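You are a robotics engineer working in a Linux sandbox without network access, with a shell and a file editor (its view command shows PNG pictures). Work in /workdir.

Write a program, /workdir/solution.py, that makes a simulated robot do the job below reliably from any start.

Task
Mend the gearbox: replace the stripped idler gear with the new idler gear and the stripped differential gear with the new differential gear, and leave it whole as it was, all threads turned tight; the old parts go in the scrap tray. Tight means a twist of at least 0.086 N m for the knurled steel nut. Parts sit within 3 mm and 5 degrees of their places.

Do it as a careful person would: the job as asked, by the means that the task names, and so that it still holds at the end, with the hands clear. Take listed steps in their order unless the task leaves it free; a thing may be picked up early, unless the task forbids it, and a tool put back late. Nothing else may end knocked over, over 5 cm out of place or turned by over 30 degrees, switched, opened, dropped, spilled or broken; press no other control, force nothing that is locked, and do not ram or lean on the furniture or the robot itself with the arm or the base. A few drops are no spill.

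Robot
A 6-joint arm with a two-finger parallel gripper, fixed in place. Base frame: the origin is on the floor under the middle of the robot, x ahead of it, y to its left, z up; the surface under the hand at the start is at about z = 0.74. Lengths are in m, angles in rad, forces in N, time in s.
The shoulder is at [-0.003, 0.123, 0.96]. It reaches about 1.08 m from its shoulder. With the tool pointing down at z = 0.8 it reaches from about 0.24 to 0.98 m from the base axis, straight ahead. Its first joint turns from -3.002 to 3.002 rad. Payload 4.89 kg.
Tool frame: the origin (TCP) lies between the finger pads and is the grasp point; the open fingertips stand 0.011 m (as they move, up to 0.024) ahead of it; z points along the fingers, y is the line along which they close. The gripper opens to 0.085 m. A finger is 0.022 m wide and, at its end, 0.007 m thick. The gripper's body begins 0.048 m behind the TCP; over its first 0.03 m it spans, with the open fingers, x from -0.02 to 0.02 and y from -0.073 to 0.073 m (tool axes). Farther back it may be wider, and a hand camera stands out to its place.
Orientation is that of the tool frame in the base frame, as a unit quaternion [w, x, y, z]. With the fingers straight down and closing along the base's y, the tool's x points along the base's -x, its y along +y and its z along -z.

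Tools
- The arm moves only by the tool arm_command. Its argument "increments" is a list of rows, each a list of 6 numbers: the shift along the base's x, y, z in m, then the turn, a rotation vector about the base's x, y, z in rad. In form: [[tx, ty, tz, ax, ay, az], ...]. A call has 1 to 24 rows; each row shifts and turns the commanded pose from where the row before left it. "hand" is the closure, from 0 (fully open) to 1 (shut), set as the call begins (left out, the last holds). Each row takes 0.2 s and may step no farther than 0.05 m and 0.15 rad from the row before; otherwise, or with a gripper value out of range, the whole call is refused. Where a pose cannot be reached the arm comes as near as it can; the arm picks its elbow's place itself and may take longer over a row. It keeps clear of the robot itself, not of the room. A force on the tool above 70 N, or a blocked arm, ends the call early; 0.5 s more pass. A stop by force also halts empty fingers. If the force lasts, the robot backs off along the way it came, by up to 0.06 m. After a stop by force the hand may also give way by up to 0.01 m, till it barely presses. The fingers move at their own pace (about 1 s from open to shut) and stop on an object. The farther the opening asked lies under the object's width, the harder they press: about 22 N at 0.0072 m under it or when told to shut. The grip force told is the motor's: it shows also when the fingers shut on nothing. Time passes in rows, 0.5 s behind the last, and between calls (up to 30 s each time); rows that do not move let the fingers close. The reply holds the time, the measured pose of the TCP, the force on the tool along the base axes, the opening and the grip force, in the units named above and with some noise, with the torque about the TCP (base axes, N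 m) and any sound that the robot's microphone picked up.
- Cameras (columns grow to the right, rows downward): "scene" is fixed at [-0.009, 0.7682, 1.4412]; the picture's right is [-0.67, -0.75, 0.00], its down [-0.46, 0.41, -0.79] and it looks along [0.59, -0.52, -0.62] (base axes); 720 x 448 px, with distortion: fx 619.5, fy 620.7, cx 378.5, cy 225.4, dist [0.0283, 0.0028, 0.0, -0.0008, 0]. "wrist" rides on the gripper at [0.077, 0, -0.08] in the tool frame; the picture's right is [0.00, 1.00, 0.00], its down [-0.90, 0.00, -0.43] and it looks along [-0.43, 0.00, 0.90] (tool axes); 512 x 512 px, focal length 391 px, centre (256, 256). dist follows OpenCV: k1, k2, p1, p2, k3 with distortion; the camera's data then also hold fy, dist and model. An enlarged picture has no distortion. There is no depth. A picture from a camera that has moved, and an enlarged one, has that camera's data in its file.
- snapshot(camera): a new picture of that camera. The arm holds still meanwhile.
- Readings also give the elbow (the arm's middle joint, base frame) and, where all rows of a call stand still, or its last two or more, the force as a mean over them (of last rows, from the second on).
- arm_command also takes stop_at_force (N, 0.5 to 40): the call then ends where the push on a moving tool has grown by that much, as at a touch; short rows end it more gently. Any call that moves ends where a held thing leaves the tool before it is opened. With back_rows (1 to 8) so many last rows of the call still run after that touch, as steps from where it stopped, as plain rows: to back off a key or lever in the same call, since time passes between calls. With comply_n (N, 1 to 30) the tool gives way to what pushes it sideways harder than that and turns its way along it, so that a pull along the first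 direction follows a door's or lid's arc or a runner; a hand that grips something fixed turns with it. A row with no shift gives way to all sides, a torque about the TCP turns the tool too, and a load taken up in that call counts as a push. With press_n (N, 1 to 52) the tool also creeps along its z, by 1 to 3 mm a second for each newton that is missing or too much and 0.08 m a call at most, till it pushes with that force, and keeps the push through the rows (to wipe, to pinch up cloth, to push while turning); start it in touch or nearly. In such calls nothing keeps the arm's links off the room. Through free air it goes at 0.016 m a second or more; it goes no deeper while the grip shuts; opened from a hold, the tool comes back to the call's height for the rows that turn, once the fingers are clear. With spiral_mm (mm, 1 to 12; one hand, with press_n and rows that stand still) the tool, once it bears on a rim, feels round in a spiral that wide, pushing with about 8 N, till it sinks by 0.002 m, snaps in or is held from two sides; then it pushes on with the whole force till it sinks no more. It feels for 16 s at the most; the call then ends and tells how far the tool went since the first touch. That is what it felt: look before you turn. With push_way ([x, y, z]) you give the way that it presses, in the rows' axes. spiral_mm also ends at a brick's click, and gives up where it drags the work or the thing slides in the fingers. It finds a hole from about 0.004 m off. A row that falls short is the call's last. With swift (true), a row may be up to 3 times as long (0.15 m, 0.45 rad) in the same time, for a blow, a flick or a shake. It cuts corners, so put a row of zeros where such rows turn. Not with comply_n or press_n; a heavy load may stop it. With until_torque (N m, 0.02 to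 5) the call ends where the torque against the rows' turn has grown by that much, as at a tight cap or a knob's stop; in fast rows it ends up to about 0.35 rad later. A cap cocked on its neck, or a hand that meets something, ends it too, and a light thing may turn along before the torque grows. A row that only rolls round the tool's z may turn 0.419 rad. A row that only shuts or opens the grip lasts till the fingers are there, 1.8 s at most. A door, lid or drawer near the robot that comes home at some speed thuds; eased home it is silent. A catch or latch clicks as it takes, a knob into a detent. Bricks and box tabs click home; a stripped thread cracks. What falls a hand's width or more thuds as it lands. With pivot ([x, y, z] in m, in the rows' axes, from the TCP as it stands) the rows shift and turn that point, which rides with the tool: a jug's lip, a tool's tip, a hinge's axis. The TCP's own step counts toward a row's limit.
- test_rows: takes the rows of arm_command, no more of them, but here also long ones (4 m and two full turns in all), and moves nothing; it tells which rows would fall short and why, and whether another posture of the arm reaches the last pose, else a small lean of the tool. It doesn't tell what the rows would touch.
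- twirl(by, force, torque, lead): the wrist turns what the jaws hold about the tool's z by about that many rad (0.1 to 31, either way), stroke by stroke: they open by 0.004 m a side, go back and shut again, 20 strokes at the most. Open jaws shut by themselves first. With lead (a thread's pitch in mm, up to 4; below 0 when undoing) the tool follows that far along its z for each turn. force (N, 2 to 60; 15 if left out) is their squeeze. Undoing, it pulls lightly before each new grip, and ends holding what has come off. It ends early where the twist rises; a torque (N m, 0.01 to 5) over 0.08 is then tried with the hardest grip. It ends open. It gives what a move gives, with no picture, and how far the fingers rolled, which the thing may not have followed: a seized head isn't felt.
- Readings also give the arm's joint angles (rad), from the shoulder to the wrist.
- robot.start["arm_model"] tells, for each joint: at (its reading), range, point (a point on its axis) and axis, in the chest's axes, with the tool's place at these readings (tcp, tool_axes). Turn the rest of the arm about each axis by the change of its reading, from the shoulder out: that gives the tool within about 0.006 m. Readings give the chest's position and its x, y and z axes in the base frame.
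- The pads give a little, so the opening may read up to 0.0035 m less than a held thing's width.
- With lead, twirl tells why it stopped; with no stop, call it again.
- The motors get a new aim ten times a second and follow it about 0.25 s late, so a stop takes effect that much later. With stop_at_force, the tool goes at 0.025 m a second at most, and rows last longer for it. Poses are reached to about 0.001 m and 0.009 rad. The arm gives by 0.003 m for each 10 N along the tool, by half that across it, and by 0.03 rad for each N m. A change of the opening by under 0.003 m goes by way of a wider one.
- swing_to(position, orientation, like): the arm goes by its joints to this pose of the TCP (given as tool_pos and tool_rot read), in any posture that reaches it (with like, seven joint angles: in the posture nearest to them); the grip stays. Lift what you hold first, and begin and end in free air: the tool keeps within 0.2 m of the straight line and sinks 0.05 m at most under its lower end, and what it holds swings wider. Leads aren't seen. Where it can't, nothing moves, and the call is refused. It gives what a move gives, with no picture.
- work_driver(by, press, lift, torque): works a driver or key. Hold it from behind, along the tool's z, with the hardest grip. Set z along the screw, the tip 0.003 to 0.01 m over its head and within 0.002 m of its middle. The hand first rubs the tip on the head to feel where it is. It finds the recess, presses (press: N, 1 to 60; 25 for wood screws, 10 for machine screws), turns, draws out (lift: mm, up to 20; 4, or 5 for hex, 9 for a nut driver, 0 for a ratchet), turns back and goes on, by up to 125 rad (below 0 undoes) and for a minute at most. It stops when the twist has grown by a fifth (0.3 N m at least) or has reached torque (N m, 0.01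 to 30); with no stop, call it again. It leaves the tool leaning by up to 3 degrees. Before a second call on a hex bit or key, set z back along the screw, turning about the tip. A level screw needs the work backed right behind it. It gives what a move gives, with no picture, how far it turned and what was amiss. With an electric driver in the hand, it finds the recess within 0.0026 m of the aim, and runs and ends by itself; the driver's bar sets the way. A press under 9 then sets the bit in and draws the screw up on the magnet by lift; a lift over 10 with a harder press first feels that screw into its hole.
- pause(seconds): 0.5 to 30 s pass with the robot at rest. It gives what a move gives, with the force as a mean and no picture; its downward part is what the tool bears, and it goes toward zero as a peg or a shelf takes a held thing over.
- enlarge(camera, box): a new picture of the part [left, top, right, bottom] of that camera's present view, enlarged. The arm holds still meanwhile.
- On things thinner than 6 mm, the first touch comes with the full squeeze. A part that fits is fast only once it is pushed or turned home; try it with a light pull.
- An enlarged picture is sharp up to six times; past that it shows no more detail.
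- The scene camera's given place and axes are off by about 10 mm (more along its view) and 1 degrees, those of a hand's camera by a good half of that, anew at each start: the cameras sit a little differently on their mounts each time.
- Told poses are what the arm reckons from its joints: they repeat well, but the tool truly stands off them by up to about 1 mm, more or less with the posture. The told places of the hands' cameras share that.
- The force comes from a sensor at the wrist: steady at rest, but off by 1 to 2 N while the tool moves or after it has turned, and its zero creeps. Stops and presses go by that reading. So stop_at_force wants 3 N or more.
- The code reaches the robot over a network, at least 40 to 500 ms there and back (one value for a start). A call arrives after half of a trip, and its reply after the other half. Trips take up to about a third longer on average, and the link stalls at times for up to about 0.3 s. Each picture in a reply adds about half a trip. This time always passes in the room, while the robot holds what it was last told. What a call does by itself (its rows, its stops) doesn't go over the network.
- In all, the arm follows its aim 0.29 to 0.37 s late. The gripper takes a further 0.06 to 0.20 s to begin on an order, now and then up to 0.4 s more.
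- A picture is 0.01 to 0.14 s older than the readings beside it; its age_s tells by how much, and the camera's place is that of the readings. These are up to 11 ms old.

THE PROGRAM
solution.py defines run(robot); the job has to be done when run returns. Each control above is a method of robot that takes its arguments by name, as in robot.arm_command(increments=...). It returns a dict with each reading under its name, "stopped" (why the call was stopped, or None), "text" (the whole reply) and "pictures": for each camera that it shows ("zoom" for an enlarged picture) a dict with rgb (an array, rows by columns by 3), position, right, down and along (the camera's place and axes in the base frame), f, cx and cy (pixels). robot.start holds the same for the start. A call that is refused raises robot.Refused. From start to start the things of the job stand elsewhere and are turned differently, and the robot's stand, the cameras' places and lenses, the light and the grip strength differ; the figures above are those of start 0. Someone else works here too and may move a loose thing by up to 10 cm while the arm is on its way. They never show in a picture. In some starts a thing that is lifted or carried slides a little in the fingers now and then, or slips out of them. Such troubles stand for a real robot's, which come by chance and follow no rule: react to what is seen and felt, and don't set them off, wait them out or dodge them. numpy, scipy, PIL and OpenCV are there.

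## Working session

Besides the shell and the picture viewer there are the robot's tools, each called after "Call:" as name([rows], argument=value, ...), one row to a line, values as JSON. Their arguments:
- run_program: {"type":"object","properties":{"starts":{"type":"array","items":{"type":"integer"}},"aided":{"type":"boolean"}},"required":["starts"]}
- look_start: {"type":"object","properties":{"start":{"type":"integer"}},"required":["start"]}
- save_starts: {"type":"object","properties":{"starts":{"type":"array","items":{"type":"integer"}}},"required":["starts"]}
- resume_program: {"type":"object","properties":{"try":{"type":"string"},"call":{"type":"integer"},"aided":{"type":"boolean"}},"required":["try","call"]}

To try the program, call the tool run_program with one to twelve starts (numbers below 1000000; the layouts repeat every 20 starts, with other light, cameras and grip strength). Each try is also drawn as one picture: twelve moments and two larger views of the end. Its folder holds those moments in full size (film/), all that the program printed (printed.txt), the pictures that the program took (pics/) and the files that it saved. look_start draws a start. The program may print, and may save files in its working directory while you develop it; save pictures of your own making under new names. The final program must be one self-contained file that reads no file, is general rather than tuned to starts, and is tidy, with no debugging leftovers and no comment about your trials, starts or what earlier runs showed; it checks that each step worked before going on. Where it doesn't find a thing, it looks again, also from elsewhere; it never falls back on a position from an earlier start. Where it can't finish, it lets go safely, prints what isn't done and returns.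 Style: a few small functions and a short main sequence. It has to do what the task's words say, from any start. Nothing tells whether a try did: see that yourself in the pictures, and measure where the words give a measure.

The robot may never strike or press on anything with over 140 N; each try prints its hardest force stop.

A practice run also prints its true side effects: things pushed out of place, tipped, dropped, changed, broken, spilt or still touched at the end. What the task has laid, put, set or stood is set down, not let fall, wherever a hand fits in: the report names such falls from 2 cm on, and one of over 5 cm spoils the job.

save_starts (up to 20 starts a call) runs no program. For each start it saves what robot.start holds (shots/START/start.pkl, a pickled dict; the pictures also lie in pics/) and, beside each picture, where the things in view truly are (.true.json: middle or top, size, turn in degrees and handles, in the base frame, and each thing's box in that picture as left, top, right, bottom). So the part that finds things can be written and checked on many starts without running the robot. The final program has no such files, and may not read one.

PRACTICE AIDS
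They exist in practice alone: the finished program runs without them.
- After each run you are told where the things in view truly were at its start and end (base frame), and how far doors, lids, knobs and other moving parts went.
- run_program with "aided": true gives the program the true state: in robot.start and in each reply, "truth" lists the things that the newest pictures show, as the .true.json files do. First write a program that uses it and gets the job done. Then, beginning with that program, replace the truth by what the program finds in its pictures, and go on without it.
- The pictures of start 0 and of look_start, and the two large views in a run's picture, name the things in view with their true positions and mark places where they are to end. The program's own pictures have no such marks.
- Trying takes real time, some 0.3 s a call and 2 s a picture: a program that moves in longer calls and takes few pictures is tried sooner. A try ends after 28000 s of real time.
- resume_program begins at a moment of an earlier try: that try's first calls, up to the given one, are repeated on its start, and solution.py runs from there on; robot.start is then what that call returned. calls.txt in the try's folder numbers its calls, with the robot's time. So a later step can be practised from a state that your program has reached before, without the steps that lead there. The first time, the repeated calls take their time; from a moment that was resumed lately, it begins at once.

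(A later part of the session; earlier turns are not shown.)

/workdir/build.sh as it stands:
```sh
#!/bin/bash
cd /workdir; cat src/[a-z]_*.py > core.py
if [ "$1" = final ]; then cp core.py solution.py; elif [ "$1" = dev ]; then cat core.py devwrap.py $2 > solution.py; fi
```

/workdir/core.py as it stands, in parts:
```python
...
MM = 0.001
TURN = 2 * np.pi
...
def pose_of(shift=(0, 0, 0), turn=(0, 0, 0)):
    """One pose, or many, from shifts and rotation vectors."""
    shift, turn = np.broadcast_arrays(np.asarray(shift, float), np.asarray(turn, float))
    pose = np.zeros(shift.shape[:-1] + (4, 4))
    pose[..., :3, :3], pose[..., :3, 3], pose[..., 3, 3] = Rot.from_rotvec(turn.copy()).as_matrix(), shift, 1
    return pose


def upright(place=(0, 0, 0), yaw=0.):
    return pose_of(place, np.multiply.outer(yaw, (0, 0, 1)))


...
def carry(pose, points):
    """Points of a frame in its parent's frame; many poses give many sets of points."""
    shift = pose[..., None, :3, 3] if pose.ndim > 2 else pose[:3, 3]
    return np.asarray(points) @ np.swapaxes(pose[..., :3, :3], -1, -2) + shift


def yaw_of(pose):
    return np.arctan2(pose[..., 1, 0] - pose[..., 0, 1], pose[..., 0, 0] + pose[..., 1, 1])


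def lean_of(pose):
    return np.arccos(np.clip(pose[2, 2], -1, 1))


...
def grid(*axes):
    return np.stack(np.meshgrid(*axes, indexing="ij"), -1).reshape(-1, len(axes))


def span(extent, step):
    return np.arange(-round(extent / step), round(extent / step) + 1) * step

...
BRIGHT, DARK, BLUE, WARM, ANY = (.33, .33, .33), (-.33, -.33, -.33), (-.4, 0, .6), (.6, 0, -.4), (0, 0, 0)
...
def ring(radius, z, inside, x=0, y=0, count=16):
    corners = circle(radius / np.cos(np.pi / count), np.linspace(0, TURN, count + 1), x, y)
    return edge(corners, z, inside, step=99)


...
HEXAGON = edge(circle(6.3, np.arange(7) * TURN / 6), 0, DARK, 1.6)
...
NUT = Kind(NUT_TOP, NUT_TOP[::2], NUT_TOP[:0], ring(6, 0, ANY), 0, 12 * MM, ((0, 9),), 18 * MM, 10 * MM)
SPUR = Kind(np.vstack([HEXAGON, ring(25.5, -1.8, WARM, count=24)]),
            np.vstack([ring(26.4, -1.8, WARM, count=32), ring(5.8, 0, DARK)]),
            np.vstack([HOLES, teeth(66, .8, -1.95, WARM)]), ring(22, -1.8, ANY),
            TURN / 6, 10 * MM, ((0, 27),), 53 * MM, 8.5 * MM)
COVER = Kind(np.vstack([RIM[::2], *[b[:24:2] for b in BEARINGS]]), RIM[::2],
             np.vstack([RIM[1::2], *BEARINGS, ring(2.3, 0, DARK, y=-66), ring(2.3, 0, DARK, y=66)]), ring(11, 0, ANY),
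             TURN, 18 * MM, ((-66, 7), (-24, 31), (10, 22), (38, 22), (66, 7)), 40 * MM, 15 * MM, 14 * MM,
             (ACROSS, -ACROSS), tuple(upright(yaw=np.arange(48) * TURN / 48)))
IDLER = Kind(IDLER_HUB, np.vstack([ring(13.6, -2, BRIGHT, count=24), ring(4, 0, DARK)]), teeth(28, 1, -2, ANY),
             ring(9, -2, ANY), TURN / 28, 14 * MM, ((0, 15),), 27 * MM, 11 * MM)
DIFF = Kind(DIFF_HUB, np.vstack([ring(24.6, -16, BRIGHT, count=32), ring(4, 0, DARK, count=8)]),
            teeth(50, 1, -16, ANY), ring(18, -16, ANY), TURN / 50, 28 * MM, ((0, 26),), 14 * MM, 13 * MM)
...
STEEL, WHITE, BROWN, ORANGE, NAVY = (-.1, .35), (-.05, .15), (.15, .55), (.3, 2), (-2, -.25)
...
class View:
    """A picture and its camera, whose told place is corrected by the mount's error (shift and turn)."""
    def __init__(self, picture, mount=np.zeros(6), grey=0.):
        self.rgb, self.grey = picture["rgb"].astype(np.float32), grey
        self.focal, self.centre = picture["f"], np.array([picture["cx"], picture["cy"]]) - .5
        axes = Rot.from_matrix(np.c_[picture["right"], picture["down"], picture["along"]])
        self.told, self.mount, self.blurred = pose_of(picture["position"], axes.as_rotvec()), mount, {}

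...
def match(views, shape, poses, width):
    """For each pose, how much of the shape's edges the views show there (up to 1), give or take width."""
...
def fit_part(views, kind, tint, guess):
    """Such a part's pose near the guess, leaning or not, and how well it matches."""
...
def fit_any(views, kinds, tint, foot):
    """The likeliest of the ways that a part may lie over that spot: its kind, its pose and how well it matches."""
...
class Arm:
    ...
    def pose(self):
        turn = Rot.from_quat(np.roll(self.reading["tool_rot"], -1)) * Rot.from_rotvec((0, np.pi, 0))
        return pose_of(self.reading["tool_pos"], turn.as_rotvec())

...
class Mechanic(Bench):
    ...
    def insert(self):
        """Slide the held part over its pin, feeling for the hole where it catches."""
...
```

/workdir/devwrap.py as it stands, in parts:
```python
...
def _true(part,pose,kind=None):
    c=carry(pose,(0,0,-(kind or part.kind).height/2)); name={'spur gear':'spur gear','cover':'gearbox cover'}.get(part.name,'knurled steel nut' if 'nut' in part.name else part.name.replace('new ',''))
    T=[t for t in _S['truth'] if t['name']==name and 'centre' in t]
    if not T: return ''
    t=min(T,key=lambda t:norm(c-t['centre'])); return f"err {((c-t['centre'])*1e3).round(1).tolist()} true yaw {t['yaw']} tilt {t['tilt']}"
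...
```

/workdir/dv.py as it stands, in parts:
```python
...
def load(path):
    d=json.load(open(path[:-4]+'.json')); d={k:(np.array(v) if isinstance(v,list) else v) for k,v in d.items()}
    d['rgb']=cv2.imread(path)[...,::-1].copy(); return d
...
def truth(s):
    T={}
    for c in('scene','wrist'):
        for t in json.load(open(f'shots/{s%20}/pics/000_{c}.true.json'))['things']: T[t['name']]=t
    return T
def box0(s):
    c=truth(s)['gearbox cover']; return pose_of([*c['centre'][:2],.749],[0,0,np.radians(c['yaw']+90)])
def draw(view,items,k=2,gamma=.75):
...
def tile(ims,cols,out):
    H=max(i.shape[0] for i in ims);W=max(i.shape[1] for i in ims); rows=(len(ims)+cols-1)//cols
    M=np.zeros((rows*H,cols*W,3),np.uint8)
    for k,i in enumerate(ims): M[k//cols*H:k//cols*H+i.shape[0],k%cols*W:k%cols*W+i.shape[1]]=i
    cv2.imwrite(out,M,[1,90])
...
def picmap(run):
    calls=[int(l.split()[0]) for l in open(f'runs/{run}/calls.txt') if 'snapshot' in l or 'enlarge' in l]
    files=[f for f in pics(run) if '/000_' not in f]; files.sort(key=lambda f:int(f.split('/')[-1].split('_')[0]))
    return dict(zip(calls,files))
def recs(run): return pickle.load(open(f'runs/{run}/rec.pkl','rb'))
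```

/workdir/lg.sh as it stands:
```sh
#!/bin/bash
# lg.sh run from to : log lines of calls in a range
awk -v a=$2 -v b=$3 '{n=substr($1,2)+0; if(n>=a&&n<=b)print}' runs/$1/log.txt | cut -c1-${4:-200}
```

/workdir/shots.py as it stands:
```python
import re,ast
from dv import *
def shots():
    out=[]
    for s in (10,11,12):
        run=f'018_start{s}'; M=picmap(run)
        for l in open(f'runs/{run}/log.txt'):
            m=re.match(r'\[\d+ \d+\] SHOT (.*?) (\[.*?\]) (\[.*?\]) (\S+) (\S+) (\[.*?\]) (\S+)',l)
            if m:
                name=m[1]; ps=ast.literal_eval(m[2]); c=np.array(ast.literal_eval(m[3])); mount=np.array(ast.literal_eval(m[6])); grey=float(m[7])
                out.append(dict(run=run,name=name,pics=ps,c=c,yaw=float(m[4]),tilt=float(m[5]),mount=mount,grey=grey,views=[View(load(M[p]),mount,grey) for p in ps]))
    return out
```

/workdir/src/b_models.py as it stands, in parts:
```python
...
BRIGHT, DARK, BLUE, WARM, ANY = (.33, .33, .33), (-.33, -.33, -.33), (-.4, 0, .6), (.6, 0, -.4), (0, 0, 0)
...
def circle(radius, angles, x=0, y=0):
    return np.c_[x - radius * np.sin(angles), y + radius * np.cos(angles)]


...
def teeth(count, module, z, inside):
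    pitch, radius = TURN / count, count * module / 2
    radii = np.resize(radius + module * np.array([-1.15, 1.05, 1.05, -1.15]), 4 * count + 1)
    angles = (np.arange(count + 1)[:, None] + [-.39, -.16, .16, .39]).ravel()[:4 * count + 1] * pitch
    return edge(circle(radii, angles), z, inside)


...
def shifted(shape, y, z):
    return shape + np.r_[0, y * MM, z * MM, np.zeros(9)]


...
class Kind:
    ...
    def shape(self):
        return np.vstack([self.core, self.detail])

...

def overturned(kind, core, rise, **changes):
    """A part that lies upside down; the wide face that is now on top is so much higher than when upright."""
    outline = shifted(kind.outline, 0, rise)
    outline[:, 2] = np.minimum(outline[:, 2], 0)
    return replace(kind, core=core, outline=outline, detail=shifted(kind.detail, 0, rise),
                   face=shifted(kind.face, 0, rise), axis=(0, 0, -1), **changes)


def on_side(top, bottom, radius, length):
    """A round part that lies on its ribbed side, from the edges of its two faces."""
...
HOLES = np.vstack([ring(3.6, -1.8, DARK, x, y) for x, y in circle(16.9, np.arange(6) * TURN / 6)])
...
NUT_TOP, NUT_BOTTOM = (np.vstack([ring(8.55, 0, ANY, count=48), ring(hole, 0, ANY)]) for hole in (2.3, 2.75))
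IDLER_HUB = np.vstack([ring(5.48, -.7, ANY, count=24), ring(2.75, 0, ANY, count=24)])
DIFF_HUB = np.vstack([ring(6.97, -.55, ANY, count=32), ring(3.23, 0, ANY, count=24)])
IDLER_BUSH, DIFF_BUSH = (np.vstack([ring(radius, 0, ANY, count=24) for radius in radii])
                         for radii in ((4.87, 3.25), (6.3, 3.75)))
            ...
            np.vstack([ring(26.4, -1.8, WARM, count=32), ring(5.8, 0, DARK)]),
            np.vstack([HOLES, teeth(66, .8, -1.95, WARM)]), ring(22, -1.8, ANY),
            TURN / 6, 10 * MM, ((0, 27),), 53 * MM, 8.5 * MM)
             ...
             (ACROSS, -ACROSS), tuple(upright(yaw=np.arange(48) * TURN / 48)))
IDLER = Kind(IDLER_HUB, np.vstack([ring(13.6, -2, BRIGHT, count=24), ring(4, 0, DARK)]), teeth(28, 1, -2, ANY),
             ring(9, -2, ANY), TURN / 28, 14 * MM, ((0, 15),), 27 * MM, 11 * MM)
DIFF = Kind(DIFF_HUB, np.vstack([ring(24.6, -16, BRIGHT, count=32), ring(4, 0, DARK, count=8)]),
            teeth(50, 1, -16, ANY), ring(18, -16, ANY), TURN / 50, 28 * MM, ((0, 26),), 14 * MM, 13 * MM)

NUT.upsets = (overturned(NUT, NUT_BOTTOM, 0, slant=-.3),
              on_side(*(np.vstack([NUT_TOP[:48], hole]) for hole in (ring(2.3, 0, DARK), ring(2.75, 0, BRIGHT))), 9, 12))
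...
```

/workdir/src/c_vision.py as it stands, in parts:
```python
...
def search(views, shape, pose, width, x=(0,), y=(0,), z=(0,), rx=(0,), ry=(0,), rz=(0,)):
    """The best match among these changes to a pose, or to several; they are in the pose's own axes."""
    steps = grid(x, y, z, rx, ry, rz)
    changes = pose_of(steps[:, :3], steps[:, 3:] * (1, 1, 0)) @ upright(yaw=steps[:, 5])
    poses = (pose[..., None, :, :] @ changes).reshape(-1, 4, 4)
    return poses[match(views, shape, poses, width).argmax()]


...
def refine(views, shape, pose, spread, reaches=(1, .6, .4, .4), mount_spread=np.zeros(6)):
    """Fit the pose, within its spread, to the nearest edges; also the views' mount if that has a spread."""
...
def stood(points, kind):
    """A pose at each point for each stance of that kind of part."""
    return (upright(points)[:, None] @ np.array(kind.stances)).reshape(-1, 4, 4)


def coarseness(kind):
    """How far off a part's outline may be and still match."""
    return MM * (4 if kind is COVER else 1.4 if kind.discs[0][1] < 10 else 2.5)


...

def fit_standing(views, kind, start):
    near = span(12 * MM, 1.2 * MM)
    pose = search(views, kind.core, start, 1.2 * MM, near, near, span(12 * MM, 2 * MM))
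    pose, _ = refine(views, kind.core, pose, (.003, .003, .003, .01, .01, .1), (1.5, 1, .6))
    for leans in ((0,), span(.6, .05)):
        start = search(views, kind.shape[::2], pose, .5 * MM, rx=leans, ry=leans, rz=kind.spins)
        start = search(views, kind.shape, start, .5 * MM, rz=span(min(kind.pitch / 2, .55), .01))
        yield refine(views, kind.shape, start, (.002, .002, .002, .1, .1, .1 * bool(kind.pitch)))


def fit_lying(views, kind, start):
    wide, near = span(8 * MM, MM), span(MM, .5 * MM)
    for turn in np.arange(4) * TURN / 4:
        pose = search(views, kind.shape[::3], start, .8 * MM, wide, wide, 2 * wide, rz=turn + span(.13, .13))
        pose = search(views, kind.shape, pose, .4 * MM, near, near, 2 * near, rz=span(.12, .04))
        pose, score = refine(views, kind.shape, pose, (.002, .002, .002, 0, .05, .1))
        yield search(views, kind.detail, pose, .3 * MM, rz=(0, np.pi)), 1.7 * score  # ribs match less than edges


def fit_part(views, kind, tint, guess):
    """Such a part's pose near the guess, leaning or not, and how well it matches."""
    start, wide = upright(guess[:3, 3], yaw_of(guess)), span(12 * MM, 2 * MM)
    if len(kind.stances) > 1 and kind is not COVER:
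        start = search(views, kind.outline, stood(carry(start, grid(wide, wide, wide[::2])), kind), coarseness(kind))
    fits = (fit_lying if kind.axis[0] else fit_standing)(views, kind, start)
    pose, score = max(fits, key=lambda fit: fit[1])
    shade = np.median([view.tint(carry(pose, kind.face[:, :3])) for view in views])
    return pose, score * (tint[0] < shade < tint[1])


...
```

```bash
cd /workdir && ./lg.sh 019_start13 636 709 230 | grep -v '   T ' | cut -c1-210; sed -n 705,710p runs/019_start13/calls.txt | cut -c1-300
```

```text
[636 1213]   . 3 {} (139.0 -673.3 809.7 y-1.3 l0.3) F [-0.7, -0.1, -0.8] Tz 0.0 gap 0.0531 32.6  
[637 1214]   . 1 {} (164.6 -670.3 822.5 y-1.3 l0.4) F [-0.9, 0.4, -0.3] Tz -0.02 gap 0.0531 33.1  
[637 1214] DROP spur gear (26.6 -154.8 73.2 y88.7 l0.4)
[638 1215]   . 3 {'hand': 0.24} (216.3 -663.0 847.4 y-0.8 l0.4) F [-0.6, -0.3, -0.4] Tz -0.02 gap 0.0653 0.1  
[639 1217]   . 1 {'hand': 1.0} (216.2 -662.9 847.5 y-0.8 l0.3) F [-0.6, 0.4, 0.0] Tz -0.03 gap 0.0 25.3  
[639 1217] TROUBLE the hand was stopped: let go on purpose
[639 1217] > recover
[640 1218]   . 1 {'hand': 0.93} (216.2 -662.9 847.5 y-0.8 l0.3) F [-0.6, 0.4, -0.2] Tz -0.03 gap 0.0059 0.0  
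[641 1219]   . 4 {'stop_at_force': 10} (216.1 -663.0 859.1 y-0.8 l0.3) F [0.0, 0.0, 0.1] Tz 0.01 gap 0.0059 0.0  
[641 1219] > find_case
[642 1223]   . 13 {'hand': 0.0} (319.6 -644.2 884.5 y-89.8 l0.3) F [1.4, -1.1, 1.1] Tz 0.04 gap 0.0851 0.1  
[643 1223]  CASE 643 0.54 (319.2 -643.5 749.3 y-90.2 l0.0)
[643 1223] > find spur gear
[645 1225]   . 6 {'hand': 0.0} (215.3 -663.4 850.0 y-50.1 l0.0) F [1.1, -0.8, -0.2] Tz 0.02 gap 0.0851 0.0  
[648 1228]   . 12 {'hand': 0.0} (215.0 -663.1 850.0 y-130.5 l0.1) F [2.2, -1.6, 1.6] Tz 0.04 gap 0.0851 0.1  
[649 1228]  FIT SPUR spur gear [646, 649] -0.00 (215.1 -657.3 751.1 y-103.1 l42.5) moved (-5.6 -0.6 -8.2 y-11.9 l42.5) err [54.9, 11.8, -12.5] true yaw 180.0 tilt 15 1.4s
[649 1228]  FIT SPUR.upsets[0] spur gear [646, 649] -0.00 (215.2 -657.0 749.0 y-108.8 l33.1) moved (-5.9 -0.5 -10.3 y-17.6 l33.1) err [54.9, 14.3, -15.1] true yaw 180.0 tilt 15 1.4s
[651 1234]   . 7 {'hand': 0.0} (215.1 -663.3 908.9 y-89.9 l0.4) F [1.7, -1.3, 0.7] Tz 0.02 gap 0.0851 0.1  
[654 1236]   . 7 {'hand': 0.0} (161.3 -674.7 850.3 y-49.8 l0.1) F [1.1, -0.7, 0.8] Tz 0.02 gap 0.0851 0.1  
[657 1240]   . 12 {'hand': 0.0} (161.4 -674.9 850.0 y-130.3 l0.3) F [2.5, -1.5, 1.0] Tz 0.03 gap 0.0851 0.2  
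[658 1240]  FIT SPUR spur gear [655, 658] 0.05 (164.1 -671.9 764.4 y31.5 l17.6) moved (2.2 2.2 5.1 y31.5 l17.6) err [1.8, 0.4, -0.4] true yaw 180.0 tilt 15 1.7s
[658 1240]  FIT SPUR.upsets[0] spur gear [655, 658] 0.53 (163.0 -672.1 763.8 y28.5 l14.5) moved (1.1 1.9 4.5 y28.5 l14.5) err [0.7, -0.1, -1.1] true yaw 180.0 tilt 15 1.8s
[658 1240]  OFFSET spur gear (29.1 -194.2 -41.5 y118.6 l14.5)
[658 1240] > pick_up spur gear
[660 1245]   . 4 {'hand': 0.24} (165.6 -668.1 853.4 y-124.4 l15.9) F [2.2, -1.3, 1.4] Tz -0.06 gap 0.0653 0.0  
[661 1246]   . 2 {'hand': 0.24} (166.8 -665.5 852.9 y-121.6 l22.7) F [2.1, -0.6, 1.2] Tz -0.08 gap 0.0653 0.0  
[662 1249]   . 13 {'stop_at_force': 6} (166.9 -665.7 795.4 y-121.6 l22.7) F [-0.1, -0.2, 0.2] Tz 0.05 gap 0.0653 0.0  
[663 1250]   . 2 {'stop_at_force': 6} (167.7 -664.9 790.4 y-121.5 l22.7) F [-0.3, 0.1, 0.2] Tz 0.0 gap 0.0653 0.1  
[664 1252]   . 6 {'stop_at_force': 4} (164.7 -669.2 779.8 y-122.0 l23.1) F [0.4, 0.2, -0.3] Tz -0.04 gap 0.0653 0.0  
[665 1254]   . 1 {'hand': 1.0} (164.8 -669.2 779.9 y-122.0 l23.1) F [0.1, 0.0, 0.2] Tz -0.03 gap 0.0525 33.2  
[666 1256]   . 6 {'stop_at_force': 6} (164.7 -669.1 787.2 y-122.0 l23.1) F [-0.2, 0.1, -1.2] Tz 0.01 gap 0.0525 33.5  
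[666 1256] > tip_over
[668 1258]   . 3 {} (163.7 -668.7 818.3 y-122.0 l23.1) F [0.4, 0.4, -0.9] Tz -0.01 gap 0.0525 32.8  
[669 1260]   . 8 {} (118.7 -602.8 857.0 y-168.7 l0.2) F [0.4, -1.3, -0.8] Tz 0.0 gap 0.0525 33.6  
[670 1263]   . 10 {} (118.5 -603.3 856.8 y-169.2 l68.2) F [0.0, -2.4, -1.3] Tz 0.28 gap 0.0525 32.8  
[670 1263] > lay_down
[671 1264]   . 3 {} (118.5 -603.3 811.0 y-169.0 l68.2) F [-0.1, -2.1, -1.2] Tz 0.23 gap 0.0525 32.6  
[672 1266]   . 8 {'stop_at_force': 6} (118.3 -603.2 777.5 y-169.0 l68.4) F [0.4, 0.0, 2.5] Tz 0.06 gap 0.0525 32.9  
[673 1268]   . 13 {'stop_at_force': 3.5} (118.3 -603.2 777.6 y-169.0 l68.3) F [0.4, 0.4, -0.1] Tz -0.08 gap 0.0525 33.1 STOP stopped in row 2: the force on the tool changed by as much as was asked; the commande
[673 1268] > let_go
[674 1269]   . 1 {'hand': 0.24} (118.3 -603.2 777.5 y-169.0 l68.3) F [-0.3, 0.1, -0.6] Tz -0.02 gap 0.0653 0.1  
[675 1270]   . 3 {} (119.8 -602.8 857.3 y-168.9 l68.7) F [0.0, 0.1, -0.9] Tz -0.03 gap 0.0653 0.1  
[676 1273]   . 10 {} (119.3 -603.1 857.1 y-168.9 l0.3) F [0.2, 1.4, 0.9] Tz 0.04 gap 0.0653 0.0  
[676 1273] > find_case
[677 1276]   . 11 {'hand': 0.0} (319.9 -643.6 883.3 y-90.1 l0.4) F [-0.6, 1.9, -0.2] Tz 0.04 gap 0.0851 0.1  
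[678 1276]  CASE 678 0.51 (319.1 -643.5 749.3 y-90.1 l0.0)
[678 1276] > find spur gear
[680 1278]   . 6 {'hand': 0.0} (139.0 -599.5 849.2 y-130.5 l0.3) F [0.5, 1.5, 0.5] Tz 0.04 gap 0.0851 0.1  
[683 1282]   . 12 {'hand': 0.0} (139.4 -599.5 849.2 y-50.2 l0.3) F [-0.5, 2.4, -0.3] Tz 0.02 gap 0.0851 0.1  
[684 1282]  FIT SPUR spur gear [681, 684] -0.00 (125.9 -606.1 761.1 y-27.6 l0.6) moved (-10.1 -10.7 1.8 y-8.9 l0.6) err [16.9, -0.1, 2.1] true yaw 62.0 tilt 180 1.4s
[684 1282]  FIT SPUR.upsets[0] spur gear [681, 684] -0.00 (125.9 -605.8 760.0 y-28.2 l1.6) moved (-10.2 -10.5 0.7 y-9.4 l1.6) err [17.0, 0.1, 1.0] true yaw 62.0 tilt 180 1.3s
[686 1286]   . 7 {'hand': 0.0} (139.3 -599.3 908.9 y-90.3 l0.4) F [-0.6, 1.6, -0.2] Tz 0.03 gap 0.0851 0.0  
[689 1289]   . 7 {'hand': 0.0} (110.0 -606.4 849.5 y-130.3 l0.4) F [0.5, 1.4, 0.7] Tz 0.04 gap 0.0851 0.0  
[692 1292]   . 12 {'hand': 0.0} (109.9 -606.3 849.6 y-50.3 l0.4) F [-0.6, 2.4, -0.3] Tz 0.04 gap 0.0851 0.0  
[693 1292]  FIT SPUR spur gear [690, 693] 0.61 (109.3 -606.6 761.2 y-25.8 l0.3) moved (-0.2 -0.1 1.9 y-25.8 l0.3) err [0.2, -0.7, 2.2] true yaw 62.0 tilt 180 1.3s
[693 1292]  FIT SPUR.upsets[0] spur gear [690, 693] 0.64 (109.3 -606.6 759.4 y-25.8 l0.3) moved (0.0 -0.0 -1.8 y0.0 l0.0) err [0.2, -0.7, 0.4] true yaw 62.0 tilt 180 1.4s
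[693 1292]  OFFSET spur gear (-36.5 -247.9 -45.9 y64.3 l0.0)
[693 1292] > pick_up spur gear
[697 1298]   . 6 {'hand': 0.24} (103.4 -607.9 851.9 y-21.3 l16.6) F [-1.7, 2.9, -1.1] Tz -0.05 gap 0.0653 0.2  
[698 1299]   . 5 {'hand': 0.24} (97.0 -609.6 851.5 y4.4 l31.7) F [-2.1, 3.8, -1.6] Tz -0.27 gap 0.0653 0.1  
[699 1301]   . 3 {'hand': 0.24} (95.6 -610.4 850.7 y14.2 l37.1) F [-2.5, 3.7, -1.6] Tz -0.34 gap 0.0653 0.1  
[700 1304]   . 14 {'stop_at_force': 6} (96.0 -610.1 788.8 y14.1 l37.1) F [0.6, -0.9, 0.2] Tz 0.1 gap 0.0653 0.0  
[701 1305]   . 3 {'stop_at_force': 6} (94.4 -610.8 782.9 y14.2 l37.3) F [-0.2, 0.7, 0.4] Tz -0.07 gap 0.0653 0.0  
[702 1307]   . 6 {'stop_at_force': 4} (102.1 -608.4 774.7 y14.1 l37.0) F [-0.2, -0.3, 0.2] Tz 0.0 gap 0.0653 0.1  
[703 1309]   . 1 {'hand': 1.0} (102.0 -608.4 774.9 y14.1 l37.2) F [-0.2, 0.2, 0.0] Tz -0.03 gap 0.0531 32.8  
[704 1311]   . 6 {'stop_at_force': 6} (102.1 -608.6 782.0 y14.1 l37.2) F [0.2, 0.2, 0.1] Tz -0.02 gap 0.0531 33.7  
[704 1311] > tip_over
[706 1313]   . 2 {} (102.4 -608.1 812.0 y14.1 l37.0) F [-0.2, 0.0, -0.4] Tz -0.02 gap 0.0531 33.3  
[707 1314]   . 13 {} (104.8 -607.3 820.6 y-19.9 l30.2) F [0.7, -0.4, 0.2] Tz 0.01 gap 0.0531 33.3  
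[707 1314] TROUBLE the arm does not reach that far
[707 1314] > recover
[708 1315]   . 9 {'stop_at_force': 10} (104.9 -607.3 820.5 y-19.8 l30.3) F [-0.1, -0.3, -0.2] Tz 0.03 gap 0.0531 33.0  
[708 1315] TROUBLE the arm does not reach that far
[708 1315] > recover
[709 1316]   . 9 {'stop_at_force': 10} (104.9 -607.3 820.5 y-19.8 l30.2) F [0.0, 0.2, -0.1] Tz -0.02 gap 0.0531 33.2  
[709 1316] TROUBLE the arm does not reach that far
[709 1316] > recover
705 1311.6 s test_rows
706 1312.7 s arm_command
707 1314.4 s arm_command
708 1315.3 s arm_command
709 1316.2 s arm_command
710 1317.2 s arm_command
```

```bash
cd /workdir && cat > t23.py <<'E'
from dv import *
ims=[]
for run,ps in (('019_start13',(655,658,690,693)),('019_start11',(387,390)),('019_start14',(361,364))):
    M=picmap(run)
    for p in ps:
        v=View(load(M[p])); ims.append(cv2.resize(draw(v,[],k=1),(400,400),interpolation=cv2.INTER_AREA))
tile(ims,4,'v/a.jpg')
E
python3 t23.py; python3 - <<'E'
import sys; sys.path.insert(0,'/workdir')
import os; os.chdir('/workdir')
from dv import *
for s in range(20):
    T=truth(s); b=inv(box0(s))
    print(s,[(k[:8],(carry(b,np.array(t.get('centre',t.get('top'))))*1e3).round().astype(int).tolist()[:2],[round(x*1e3) for x in t['size']]) for k,t in T.items() if any(w in k for w in('leaf','board','card','sheet','manual','tray'))])
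E
```

```text
0 [('gearbox ', [25, -3], [600, 230, 14]), ('scrap tr', [60, 212], [130, 110, 22])]
1 []
2 [('gearbox ', [25, -3], [600, 230, 14]), ('gearbox ', [285, 104], [420, 193, 265])]
3 [('scrap tr', [60, 212], [130, 110, 22]), ('gearbox ', [25, -3], [600, 230, 14])]
4 [('gearbox ', [25, -4], [600, 230, 14]), ('scrap tr', [60, 211], [130, 110, 22])]
5 []
6 [('gearbox ', [25, -3], [600, 230, 14]), ('scrap tr', [60, 212], [130, 110, 22])]
7 [('gearbox ', [25, -3], [600, 230, 14]), ('scrap tr', [60, 212], [130, 110, 22]), ('gearbox ', [286, 24], [420, 193, 265])]
8 []
9 [('gearbox ', [25, -3], [600, 230, 14])]
10 []
11 []
12 [('gearbox ', [25, -3], [600, 230, 14])]
13 []
14 [('gearbox ', [25, -3], [600, 230, 14])]
15 []
16 [('gearbox ', [25, -4], [600, 230, 14])]
17 [('gearbox ', [25, -3], [600, 230, 14]), ('scrap tr', [60, 212], [130, 110, 22]), ('gearbox ', [273, 3], [420, 193, 265])]
18 [('gearbox ', [25, -3], [600, 230, 14]), ('scrap tr', [60, 212], [130, 110, 22])]
19 [('gearbox ', [25, -3], [600, 230, 14]), ('scrap tr', [60, 212], [130, 110, 22])]
```

View /workdir/v/a.jpg

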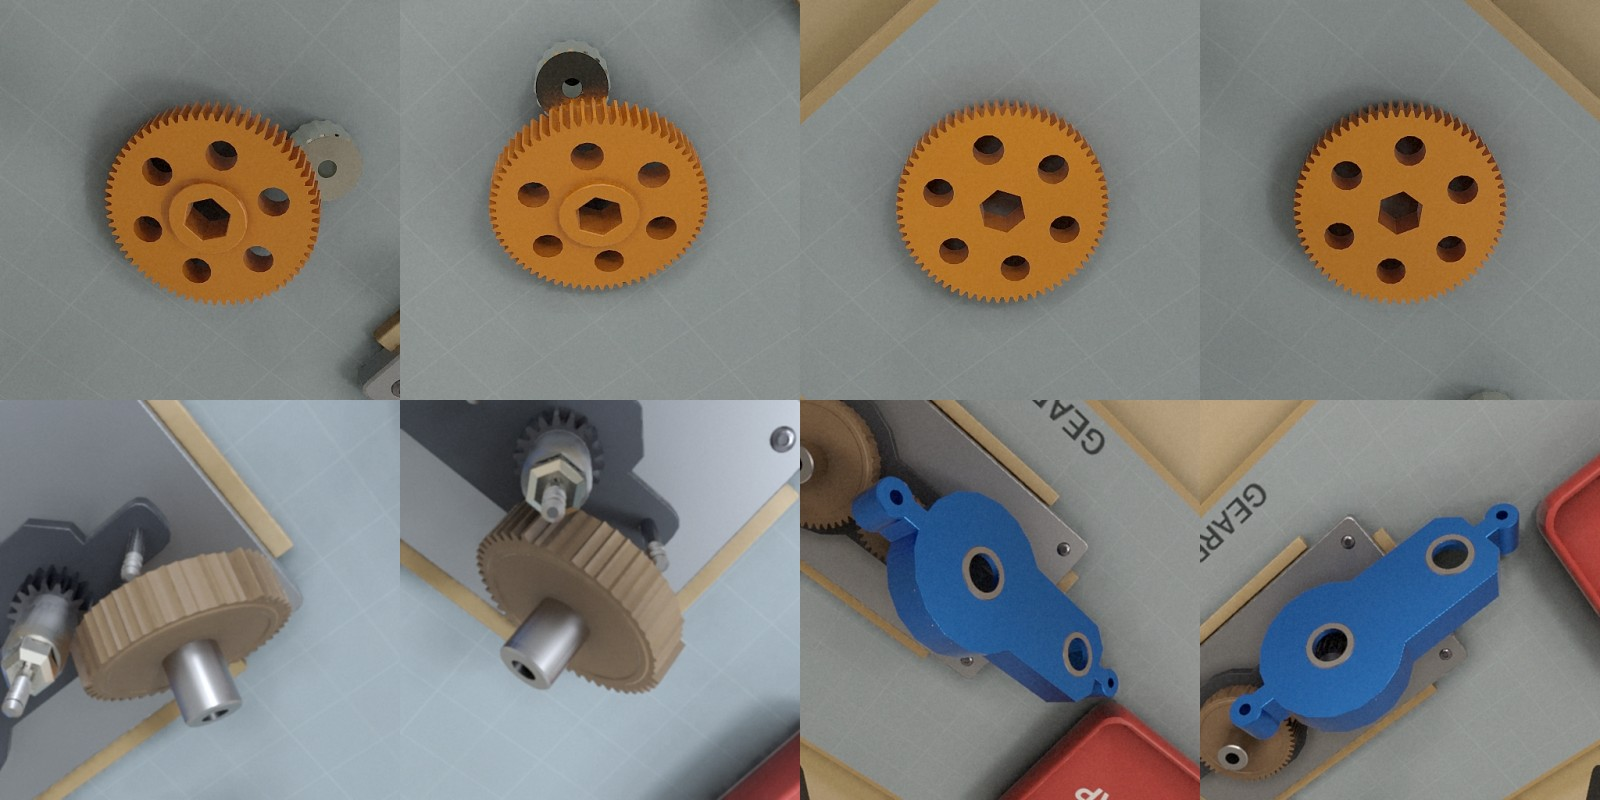

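```bash
cd /workdir && cat > t24.py <<'E'
from shots import *
import random
J=[(s['views'],s['tilt'],s['c']) for s in shots() if 'spur gear'==s['name']]
for d in sorted(glob.glob('runs/019_*')+glob.glob('runs/015_*')):
    run=d[5:]; M=picmap(run); seen=set()
    R=[r for r in recs(run) if r[0]!='fit_held' and r[1]=='spur gear' and r[6]>.4 and len(r[2])==2 and not(tuple(r[2]) in seen or seen.add(tuple(r[2])))]
    for r in R:
        T=[t for t in r[7] if t['name']=='spur gear' and 'centre' in t]
        if T and (T[0]['tilt']>5 or random.Random(r[2][0]).random()<.15): J.append(([View(load(M[p]),r[3]) for p in r[2]],T[0]['tilt'],np.array(T[0]['centre'])))
pickle.dump(J,open('v/spur.pkl','wb'))
for v,tilt,c in J:
    k=SPUR.upsets[0]; p,s=fit_part(v,k,(-9,9),upright(c+(0,0,.005)))
    up=p@upright((0,0,.0018))
    print(tilt,f'{s:.2f}','hex up/inv',[round(match(v,HEXAGON,q[None],.0003)[0],2) for q in (up,p)],'ring',[[round(match(v,ring(r,z,ANY,count=48),up[None],.0003)[0],2) for r in (9.2,9.4,9.6,9.8,10)] for z in (0,-1.8)])
E
python3 t24.py | sed 's/np.float64//g;s/np.float32//g;s/[()]//g'
```

```text
180.0 0.59 hex up/inv [0.3, 0.78] ring [[-0.01, -0.0, -0.0, 0.0, -0.0], [-0.01, 0.0, 0.0, -0.02, -0.01]]
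180.0 0.64 hex up/inv [0.35, 0.81] ring [[0.01, 0.02, 0.01, -0.0, -0.0], [-0.0, -0.01, -0.01, 0.01, 0.01]]
0 0.63 hex up/inv [0.77, 0.52] ring [[0.27, 0.4, 0.45, 0.51, 0.48], [0.23, 0.31, 0.35, 0.36, 0.36]]
0 0.64 hex up/inv [0.79, 0.51] ring [[0.26, 0.41, 0.47, 0.5, 0.48], [0.28, 0.32, 0.34, 0.33, 0.35]]
2 0.25 hex up/inv [0.31, 0.4] ring [[0.21, 0.29, 0.35, 0.32, 0.32], [0.22, 0.3, 0.35, 0.39, 0.38]]
0 0.63 hex up/inv [0.79, 0.43] ring [[0.24, 0.4, 0.45, 0.53, 0.49], [0.25, 0.3, 0.33, 0.31, 0.34]]
0 0.55 hex up/inv [0.77, 0.49] ring [[0.2, 0.34, 0.44, 0.49, 0.48], [0.23, 0.3, 0.35, 0.37, 0.36]]
0 0.63 hex up/inv [0.79, 0.47] ring [[0.2, 0.36, 0.43, 0.53, 0.5], [0.21, 0.28, 0.32, 0.32, 0.35]]
0 0.64 hex up/inv [0.78, 0.46] ring [[0.27, 0.43, 0.48, 0.56, 0.54], [0.26, 0.31, 0.33, 0.31, 0.35]]
0 0.49 hex up/inv [0.72, 0.52] ring [[0.23, 0.34, 0.46, 0.5, 0.5], [0.26, 0.32, 0.36, 0.4, 0.4]]
0 0.55 hex up/inv [0.77, 0.49] ring [[0.26, 0.39, 0.48, 0.51, 0.46], [0.2, 0.29, 0.35, 0.4, 0.41]]
13 0.57 hex up/inv [0.79, 0.27] ring [[0.29, 0.41, 0.48, 0.56, 0.53], [0.3, 0.29, 0.25, 0.33, 0.37]]
15 0.53 hex up/inv [0.75, 0.28] ring [[0.24, 0.36, 0.41, 0.41, 0.48], [0.24, 0.24, 0.22, 0.26, 0.29]]
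180 0.64 hex up/inv [0.26, 0.8] ring [[0.0, -0.01, -0.02, -0.02, -0.01], [-0.02, -0.01, -0.01, -0.02, -0.01]]
169 0.57 hex up/inv [0.15, 0.8] ring [[-0.0, 0.01, 0.01, -0.0, -0.02], [0.0, 0.01, 0.0, 0.01, 0.02]]
180 0.64 hex up/inv [0.38, 0.8] ring [[0.0, 0.01, 0.01, 0.01, 0.0], [-0.0, -0.01, 0.0, 0.01, -0.0]]
180 0.66 hex up/inv [0.37, 0.82] ring [[0.02, 0.01, 0.01, 0.01, 0.02], [-0.02, -0.01, 0.0, -0.0, -0.01]]
0 0.61 hex up/inv [0.76, 0.52] ring [[0.26, 0.41, 0.47, 0.51, 0.49], [0.25, 0.32, 0.35, 0.35, 0.36]]
0 0.56 hex up/inv [0.59, 0.31] ring [[0.21, 0.37, 0.41, 0.46, 0.45], [0.21, 0.27, 0.33, 0.33, 0.32]]
```

```bash
cd /workdir && cat > mkset.py <<'E'
from shots import *
NAME=lambda n:{'spur gear':'spur gear','cover':'gearbox cover'}.get(n,'knurled steel nut' if 'nut' in n else n.replace('new ',''))
J=[]
for s in shots():
    J.append(dict(run=s['run'],name=s['name'],files=[picmap(s['run'])[p] for p in s['pics']],pics=s['pics'],mount=s['mount'],grey=s['grey'],c=s['c'],tilt=s['tilt'],off=None))
for d in sorted(glob.glob('runs/019_*')):
    run=d[5:]; M=picmap(run); seen=set()
    for r in recs(run):
        if r[0]=='fit_held' or len(r[2])!=2 or r[2][0] not in M or r[2][1] not in M: continue
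        T=[t for t in r[7] if t['name']==NAME(r[1]) and 'centre' in t]
        if not T: continue
        t=min(T,key=lambda t:norm(r[4][:2,3]-t['centre'][:2])); c=np.array(t['centre']); key=(r[1],tuple(c.round(3)))
        if t['tilt']>5 and norm(r[4][:2,3]-c[:2])<.02 and key not in seen:
            seen.add(key); J.append(dict(run=run,name=r[1],files=[M[p] for p in r[2]],pics=r[2],mount=r[3],grey=r[8],c=c,tilt=t['tilt'],off=r[4][:3,3]-c))
pickle.dump(J,open('v/set.pkl','wb'))
for j in J: print(j['run'],j['name'],j['pics'],j['tilt'],(j['c'][2]*1e3-749).round(),None if j['off'] is None else (j['off']*1e3).round())
E
python3 mkset.py; for r in 1 11 14 17 19; do grep -h '   T ' runs/019_start$r/log.txt | awk '$NF>5' | tail -2; done
```

```text
018_start10 new differential gear [87, 90] 90.0 24.0 None
018_start10 new differential gear [117, 120] 139.0 15.0 None
018_start10 spur gear's nut [184, 187] 90.0 9.0 None
018_start10 spur gear's nut [215, 218] 180.0 6.0 None
018_start10 spur gear's nut [244, 247] 90.0 9.0 None
018_start10 spur gear [311, 314] 180.0 5.0 None
018_start11 new idler gear [73, 76] 90.0 14.0 None
018_start11 new idler gear [102, 105] 180.0 7.0 None
018_start11 new differential gear [160, 163] 139.0 15.0 None
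018_start11 spur gear's nut [245, 248] 90.0 9.0 None
018_start11 spur gear's nut [292, 295] 180.0 6.0 None
018_start11 spur gear's nut [339, 342] 90.0 9.0 None
018_start11 spur gear's nut [388, 391] 0.0 6.0 None
018_start12 new idler gear [70, 73] 90.0 14.0 None
018_start12 new idler gear [99, 102] 180.0 7.0 None
018_start12 new differential gear [131, 134] 139.0 15.0 None
018_start12 spur gear's nut [199, 202] 90.0 9.0 None
018_start12 spur gear's nut [228, 231] 180.0 6.0 None
018_start12 spur gear's nut [258, 261] 90.0 9.0 None
018_start12 spur gear's nut [287, 290] 0.0 6.0 None
018_start12 spur gear [339, 342] 180.0 5.0 None
019_start0 stripped idler gear [309, 312] 162 9.0 [-13.  -3.  26.]
019_start0 stripped idler gear [340, 343] 180 11.0 [ 1. -1.  9.]
019_start1 spur gear [115, 118] 13 11.0 [ 2.  1. -1.]
019_start1 cover's nut [178, 181] 180 6.0 [-9. 13.  6.]
019_start1 stripped differential gear [460, 463] 139 15.0 [-2. -8. 13.]
019_start11 cover [276, 279] 9 43.0 [-2. -8. -5.]
019_start11 stripped differential gear [387, 390] 47 35.0 [ 7.  5. -7.]
019_start13 cover's nut [157, 160] 90 9.0 [0. 1. 3.]
019_start13 spur gear [655, 658] 15 11.0 [-1. -3. -1.]
019_start13 spur gear [690, 693] 180 5.0 [ 0. -0.  5.]
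019_start14 cover [295, 298] 52 35.0 [-0. -3.  3.]
019_start17 cover [284, 287] 170 14.0 [-2.  2.  4.]
019_start19 spur gear's nut [137, 140] 125 43.0 [ 12. -11. -11.]
019_start2 new differential gear [41, 44] 13 10.0 [-3.  1. 18.]
019_start2 spur gear [115, 118] 169 8.0 [-10.  -2.  22.]
019_start2 spur gear [144, 147] 180 5.0 [-1. -0.  4.]
019_start2 cover [318, 321] 17 52.0 [-1. -2.  6.]
019_start2 spur gear [679, 682] 180 5.0 [-0. -1.  5.]
019_start3 new differential gear [40, 43] 16 11.0 [ 5.  2. 17.]
019_start3 stripped differential gear [420, 423] 21 22.0 [ 6. 17. 26.]
019_start3 new differential gear [870, 873] 15 11.0 [-3.  0. 13.]
019_start6 stripped differential gear [402, 405] 13 23.0 [1. 1. 5.]
019_start8 new idler gear [31, 34] 27 3.0 [-3.  4. 11.]
019_start8 cover's nut [154, 157] 90 9.0 [ 1. -1.  3.]
019_start8 cover's nut [528, 531] 90 9.0 [2. 1. 9.]
[178 376]    T knurled steel nut [0.532, 0.16, 0.755] yaw 164.0 tilt 180
[340 701]    T stripped differential gear [0.654, 0.273, 0.764] yaw 73.0 tilt 139
[267 538]    T gearbox cover [0.226, -0.64, 0.792] yaw 176.0 tilt 9
[363 677]    T stripped differential gear [0.281, -0.67, 0.784] yaw 177.0 tilt 47
[286 623]    T gearbox cover [0.589, 0.342, 0.784] yaw -97.0 tilt 52
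[275 560]    T gearbox cover [0.479, 0.354, 0.763] yaw -117.0 tilt 170
[83 160]    T knurled steel nut [0.271, -0.594, 0.792] yaw 98.0 tilt 125
```

```bash
cd /workdir && cat > t25.py <<'E'
from dv import *
import time
from multiprocessing import Pool
S=pickle.load(open('v/set.pkl','rb'))
def one(i):
    s=S[i]; rng=np.random.default_rng(i); n=s['name']; v=[View(load(f),s['mount'],s['grey']) for f in s['files']]
    K,tint=(NUT,STEEL) if 'nut' in n else (SPUR,ORANGE) if 'spur' in n else (COVER,NAVY) if n=='cover' else (IDLER,WHITE) if 'idler' in n else (DIFF,WHITE)
    if 'stripped' in n: tint=BROWN
    top=s['c']+(s['off'] if s['off'] is not None else (*rng.uniform(-.006,.006,2),.749+K.height-s['c'][2]))
    foot=upright(top-(0,0,K.height),rng.uniform(0,6)); out=[]
    if K is COVER: foot=upright(foot[:3,3],yaw_of([r for r in recs(s['run']) if r[2]==s['pics']][0][4]))
    import core; f=core.fit_part
    def g(*a):
        r=f(*a); out.append(f'{r[1]:.2f}'); return r
    core.fit_part=g; t=time.time(); k,pose,sc=core.fit_any(v,(K,*K.upsets),tint,foot); core.fit_part=f; ax=pose[:3,:3]@k.axis
    err=(carry(pose,(0,0,-k.height/2))-s['c'])*1e3; tilt=np.degrees(np.arccos(ax[2])); ok=norm(err)<4 and abs(tilt-s['tilt'])<9
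    txt=f"{i:2} {s['run'][2:]:10} {n[:12]:12} {s['tilt']:4.0f} {' '.join(out)} {time.time()-t:4.1f}s err {err.round().astype(int)} tilt {tilt:.0f} {'' if ok and sc>.4 else 'LOW' if ok else 'MISS' if sc<.4 else 'WRONG <<<<'}"
    return txt,[cv2.resize(draw(w,[(k.shape,pose,(0,255,0))],k=1),(320,320),interpolation=cv2.INTER_AREA) for w in v],ok and sc>.4
I=[int(a) for a in sys.argv[1:]] or range(len(S))
with Pool(2) as p: R=p.map(one,I,1)
for t,_,ok in R:
    if not ok or len(I)<20: print(t)
print(sum(r[2] for r in R),'of',len(R))
bad=[i for t,ims,ok in R if not ok for i in ims]
if bad: tile(bad,6,'v/a.jpg')
E
./build.sh; export OMP_NUM_THREADS=1 OPENBLAS_NUM_THREADS=1; time python3 t25.py
```

```text
 0 8_start10  new differen   90 0.03 0.09 0.54  8.3s err [-7  3  0] tilt 90 WRONG <<<<
21 9_start0   stripped idl  162 0.07 0.08 0.15  5.7s err [ -2 -10  10] tilt 91 MISS
24 9_start1   cover's nut   180 0.28 0.30 0.15  5.9s err [-5  4  9] tilt 178 MISS
25 9_start1   stripped dif  139 0.07 0.25 0.22  7.2s err [ -1 -31  22] tilt 115 MISS
27 9_start11  stripped dif   47 0.02 0.00 0.33  7.4s err [ -1  12 -24] tilt 92 MISS
31 9_start14  cover          52 0.12  1.0s err [ 3 -2 -2] tilt 31 MISS
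32 9_start17  cover         170 0.25  1.1s err [-1  1  0] tilt 10 MISS
33 9_start19  spur gear's   125 0.00 0.00 0.24  6.6s err [ 4 -2 -4] tilt 90 MISS
35 9_start2   spur gear     169 0.13 0.17  2.5s err [-3 -1  4] tilt 169 MISS
40 9_start3   stripped dif   21 0.03 0.12 0.00  7.0s err [ 8 44 19] tilt 109 MISS
36 of 46
real	2m4.576s
user	3m48.376s
sys	0m14.009s
```

```bash
cd /workdir && mkdir -p v/src019 && cp src/*.py v/src019/ && python3 - <<'E'
import re
def sub(f,a,b):
    s=open(f).read(); assert s.count(a)==1,(f,a,s.count(a)); open(f,'w').write(s.replace(a,b))
B='src/b_models.py'; C='src/c_vision.py'
sub(B,'''def overturned(kind, core, rise, **changes):
    """A part that lies upside down; the wide face that is now on top is so much higher than when upright."""
    outline = shifted(kind.outline, 0, rise)
    outline[:, 2] = np.minimum(outline[:, 2], 0)
    return replace(kind, core=core, outline=outline, detail=shifted(kind.detail, 0, rise),
                   face=shifted(kind.face, 0, rise), axis=(0, 0, -1), **changes)
''','''def flattened(shape):
    return shape * np.r_[1, 1, 0, np.ones(9)]


def overturned(kind, core, **changes):
    """A part that lies upside down, with its flat side on top."""
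    return replace(kind, core=flattened(core), outline=flattened(kind.outline), detail=flattened(kind.detail),
                   face=flattened(kind.face), axis=(0, 0, -1), **changes)


def leaning(angle, count):
    return tuple(pose_of(turn=np.c_[circle(angle, np.arange(count) * TURN / count), np.zeros(count)]))
''')
sub(B,"np.vstack([HOLES, teeth(66, .8, -1.95, WARM)])","np.vstack([HOLES, teeth(66, .8, -1.95, WARM), *[HEXAGON] * 3])")
s=open(B).read()
a=s.index('NUT.upsets ='); b=s.index('CASE = ')
s=s[:a]+'''NUT.upsets = (overturned(NUT, NUT_BOTTOM, slant=-.3),
              on_side(np.vstack([NUT_TOP[:48], ring(2.3, 0, DARK)]), np.vstack([NUT_TOP[:48], ring(2.75, 0, BRIGHT)]),
                      9, 12))
SPUR.upsets = (overturned(SPUR, SPUR.core, slant=-.65),)
IDLER.upsets = (overturned(IDLER, IDLER_BUSH, slant=-.45), on_side(shifted(IDLER_HUB, 0, 2), IDLER_BUSH, 14, 12))
DIFF.upsets = (overturned(DIFF, DIFF_BUSH, slant=-.75, width=50 * MM, stances=(np.eye(4), *leaning(.72, 16))),
               on_side(shifted(DIFF_HUB, 0, 16), DIFF_BUSH, 25, 12))
LEANS = np.array([np.eye(4), *leaning(.3, 8), *leaning(.55, 12), *leaning(.8, 20)])

'''+s[b:]
s=s.replace("ring(13.6, -2, BRIGHT, count=24)","ring(13.6, -2, ANY, count=24)").replace("ring(24.6, -16, BRIGHT, count=32)","ring(24.6, -16, ANY, count=32)")
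open(B,'w').write(s)
s=open(C).read()
a=s.index('def fit_standing'); b=s.index('def fit_lying')
s=s[:a]+'''def fit_standing(views, kind, start):
    """Fits of a part that is about level, and of one that leans."""
    wide, near = span(12 * MM, 1.2 * MM), span(3 * MM, MM)
    level = search(views, kind.core, start, 1.2 * MM, wide, wide, span(12 * MM, 2 * MM))
    wide = span(12 * MM, max(2 * MM, coarseness(kind)))
    starts = upright(start[:3, 3] + grid(wide, wide, span(16 * MM, 4 * MM)), yaw_of(start))
    slanted = search(views, kind.outline, starts[:, None] @ LEANS, coarseness(kind))
    slanted = search(views, kind.core, slanted, 1.2 * MM, near, near, 1.5 * near)
    for pose, leans in ((level, (0,)), (level, span(.3, .05)), (slanted, span(.25, .05))):
        pose, _ = refine(views, kind.core, pose, (.003, .003, .003, .01, .01, .1), (1.5, 1, .6))
        pose = search(views, kind.shape[::2], pose, .5 * MM, rx=leans, ry=leans, rz=kind.spins)
        pose = search(views, kind.shape, pose, .5 * MM, rz=span(min(kind.pitch / 2, .55), .01))
        yield refine(views, kind.shape, pose, (.002, .002, .002, .1, .1, .1 * bool(kind.pitch)))


'''+s[b:]
s=s.replace('''    wide, near = span(8 * MM, MM), span(MM, .5 * MM)
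''','''    wide, near = span(12 * MM, 2 * MM), span(MM, .5 * MM)
    start = search(views, kind.outline, stood(carry(start, grid(wide, wide, wide[::2])), kind), coarseness(kind))
    wide = span(8 * MM, MM)
''')
s=s.replace('''    start, wide = upright(guess[:3, 3], yaw_of(guess)), span(12 * MM, 2 * MM)
    if len(kind.stances) > 1 and kind is not COVER:
        start = search(views, kind.outline, stood(carry(start, grid(wide, wide, wide[::2])), kind), coarseness(kind))
    fits = (fit_lying if kind.axis[0] else fit_standing)(views, kind, start)
''','''    fits = (fit_lying if kind.axis[0] else fit_standing)(views, kind, upright(guess[:3, 3], yaw_of(guess)))
''')
open(C,'w').write(s)
E
./build.sh; export OMP_NUM_THREADS=1 OPENBLAS_NUM_THREADS=1; time python3 t25.py 1 8 14 21 24 25 27 31 33 35 40 29 26 38 43
```

```text
 1 8_start10  new differen  139 0.11 0.63 0.20  8.8s err [ 0 -1  0] tilt 139 
 8 8_start11  new differen  139 0.12 0.67 0.18  9.2s err [ 1  0 -1] tilt 139 
14 8_start12  new idler ge  180 0.31 0.69 0.13  8.1s err [0 0 0] tilt 180 
21 9_start0   stripped idl  162 0.21 0.47 0.00  8.5s err [ 0 -1  1] tilt 162 
24 9_start1   cover's nut   180 0.43 0.57 0.12 10.1s err [-1  1  0] tilt 179 
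25 9_start1   stripped dif  139 0.07 0.13 0.22 10.3s err [  6 -14  -4] tilt 90 MISS
27 9_start11  stripped dif   47 0.03 0.03 0.33  8.4s err [ -1  12 -24] tilt 92 MISS
31 9_start14  cover          52 0.18  1.3s err [3 1 2] tilt 51 LOW
33 9_start19  spur gear's   125 0.19 0.18 0.24  9.2s err [ 4 -2 -4] tilt 90 MISS
35 9_start2   spur gear     169 0.31 0.54  4.9s err [-1 -1  0] tilt 168 
40 9_start3   stripped dif   21 0.05 0.09 0.00  8.6s err [-1  9 -9] tilt 159 MISS
29 9_start13  spur gear      15 0.59 0.27  6.3s err [0 0 1] tilt 14 
26 9_start11  cover           9 0.64  1.8s err [ 0 -1 -1] tilt 8 
38 9_start2   spur gear     180 0.60 0.68  5.1s err [ 0 -1  0] tilt 180 
43 9_start8   new idler ge   27 0.78 0.67 0.18  7.9s err [0 0 1] tilt 28 
10 of 15
real	0m57.204s
user	1m47.660s
sys	0m1.717s
```

```bash
cd /workdir && cat > t26.py <<'E'
from dv import *
S=pickle.load(open('v/set.pkl','rb')); ims=[]
for i,K,tilt in ((25,DIFF.upsets[0],41),(27,DIFF,47),(33,NUT.upsets[0],55),(40,DIFF,21),(31,COVER,52)):
    s=S[i]; v=[View(load(f),s['mount'],s['grey']) for f in s['files']]
    if K is COVER:
        p,sc=fit_part(v,K,(-9,9),upright(s['c']+s['off'],yaw_of([r for r in recs(s['run']) if r[2]==s['pics']][0][4])))
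    else:
        st=np.array(leaning(np.radians(tilt),72)); P=upright(s['c']+grid(*[span(.003,.001)]*3))[:,None]@st@upright((0,0,K.height/2))
        p=search(v,np.vstack([K.core,K.outline]),P,.0006); p=search(v,K.shape,p,.0005,rz=span(.1,.01)); p,sc=refine(v,K.shape,p,(.002,.002,.002,.1,.1,.1*bool(K.pitch)))
    print(i,round(sc,2),np.degrees(lean_of(p)).round(),'top off guess',((p[:3,3]-s['c']-s['off'])*1e3).round(),'outline',match(v,K.outline,p[None],coarseness(K)).round(2),'core',[match([w],K.core,p[None],.0003).round(2) for w in v],'detail',[match([w],K.detail,p[None],.0003).round(2) for w in v] if len(K.detail) else '', 'tint',np.median([w.tint(carry(p,K.face[:,:3])) for w in v]).round(2))
    ims+=[cv2.resize(draw(w,[(K.shape,p,(0,255,0))],k=1),(400,400),interpolation=cv2.INTER_AREA) for w in v]
tile(ims,4,'v/a.jpg')
E
python3 t26.py
```

```text
25 0.34 41.0 top off guess [ 3. -1. -3.] outline [0.48] core [array([0.64]), array([0.72])] detail [array([0.19]), array([0.32])] tint 0.35
27 0.17 46.0 top off guess [ -9. -16.  16.] outline [0.38] core [array([0.38]), array([0.63])] detail [array([0.07]), array([0.1])] tint 0.28
33 0.35 56.0 top off guess [-17.  13.  18.] outline [0.34] core [array([0.2]), array([0.51])] detail  tint -0.01
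40 0.24 20.0 top off guess [ -6. -22. -14.] outline [0.55] core [array([0.67]), array([0.73])] detail [array([0.14]), array([0.09])] tint 0.32
31 0.18 51.0 top off guess [-3.  7.  5.] outline [0.51] core [array([0.22]), array([0.2])] detail [array([0.17]), array([0.17])] tint -0.66
```

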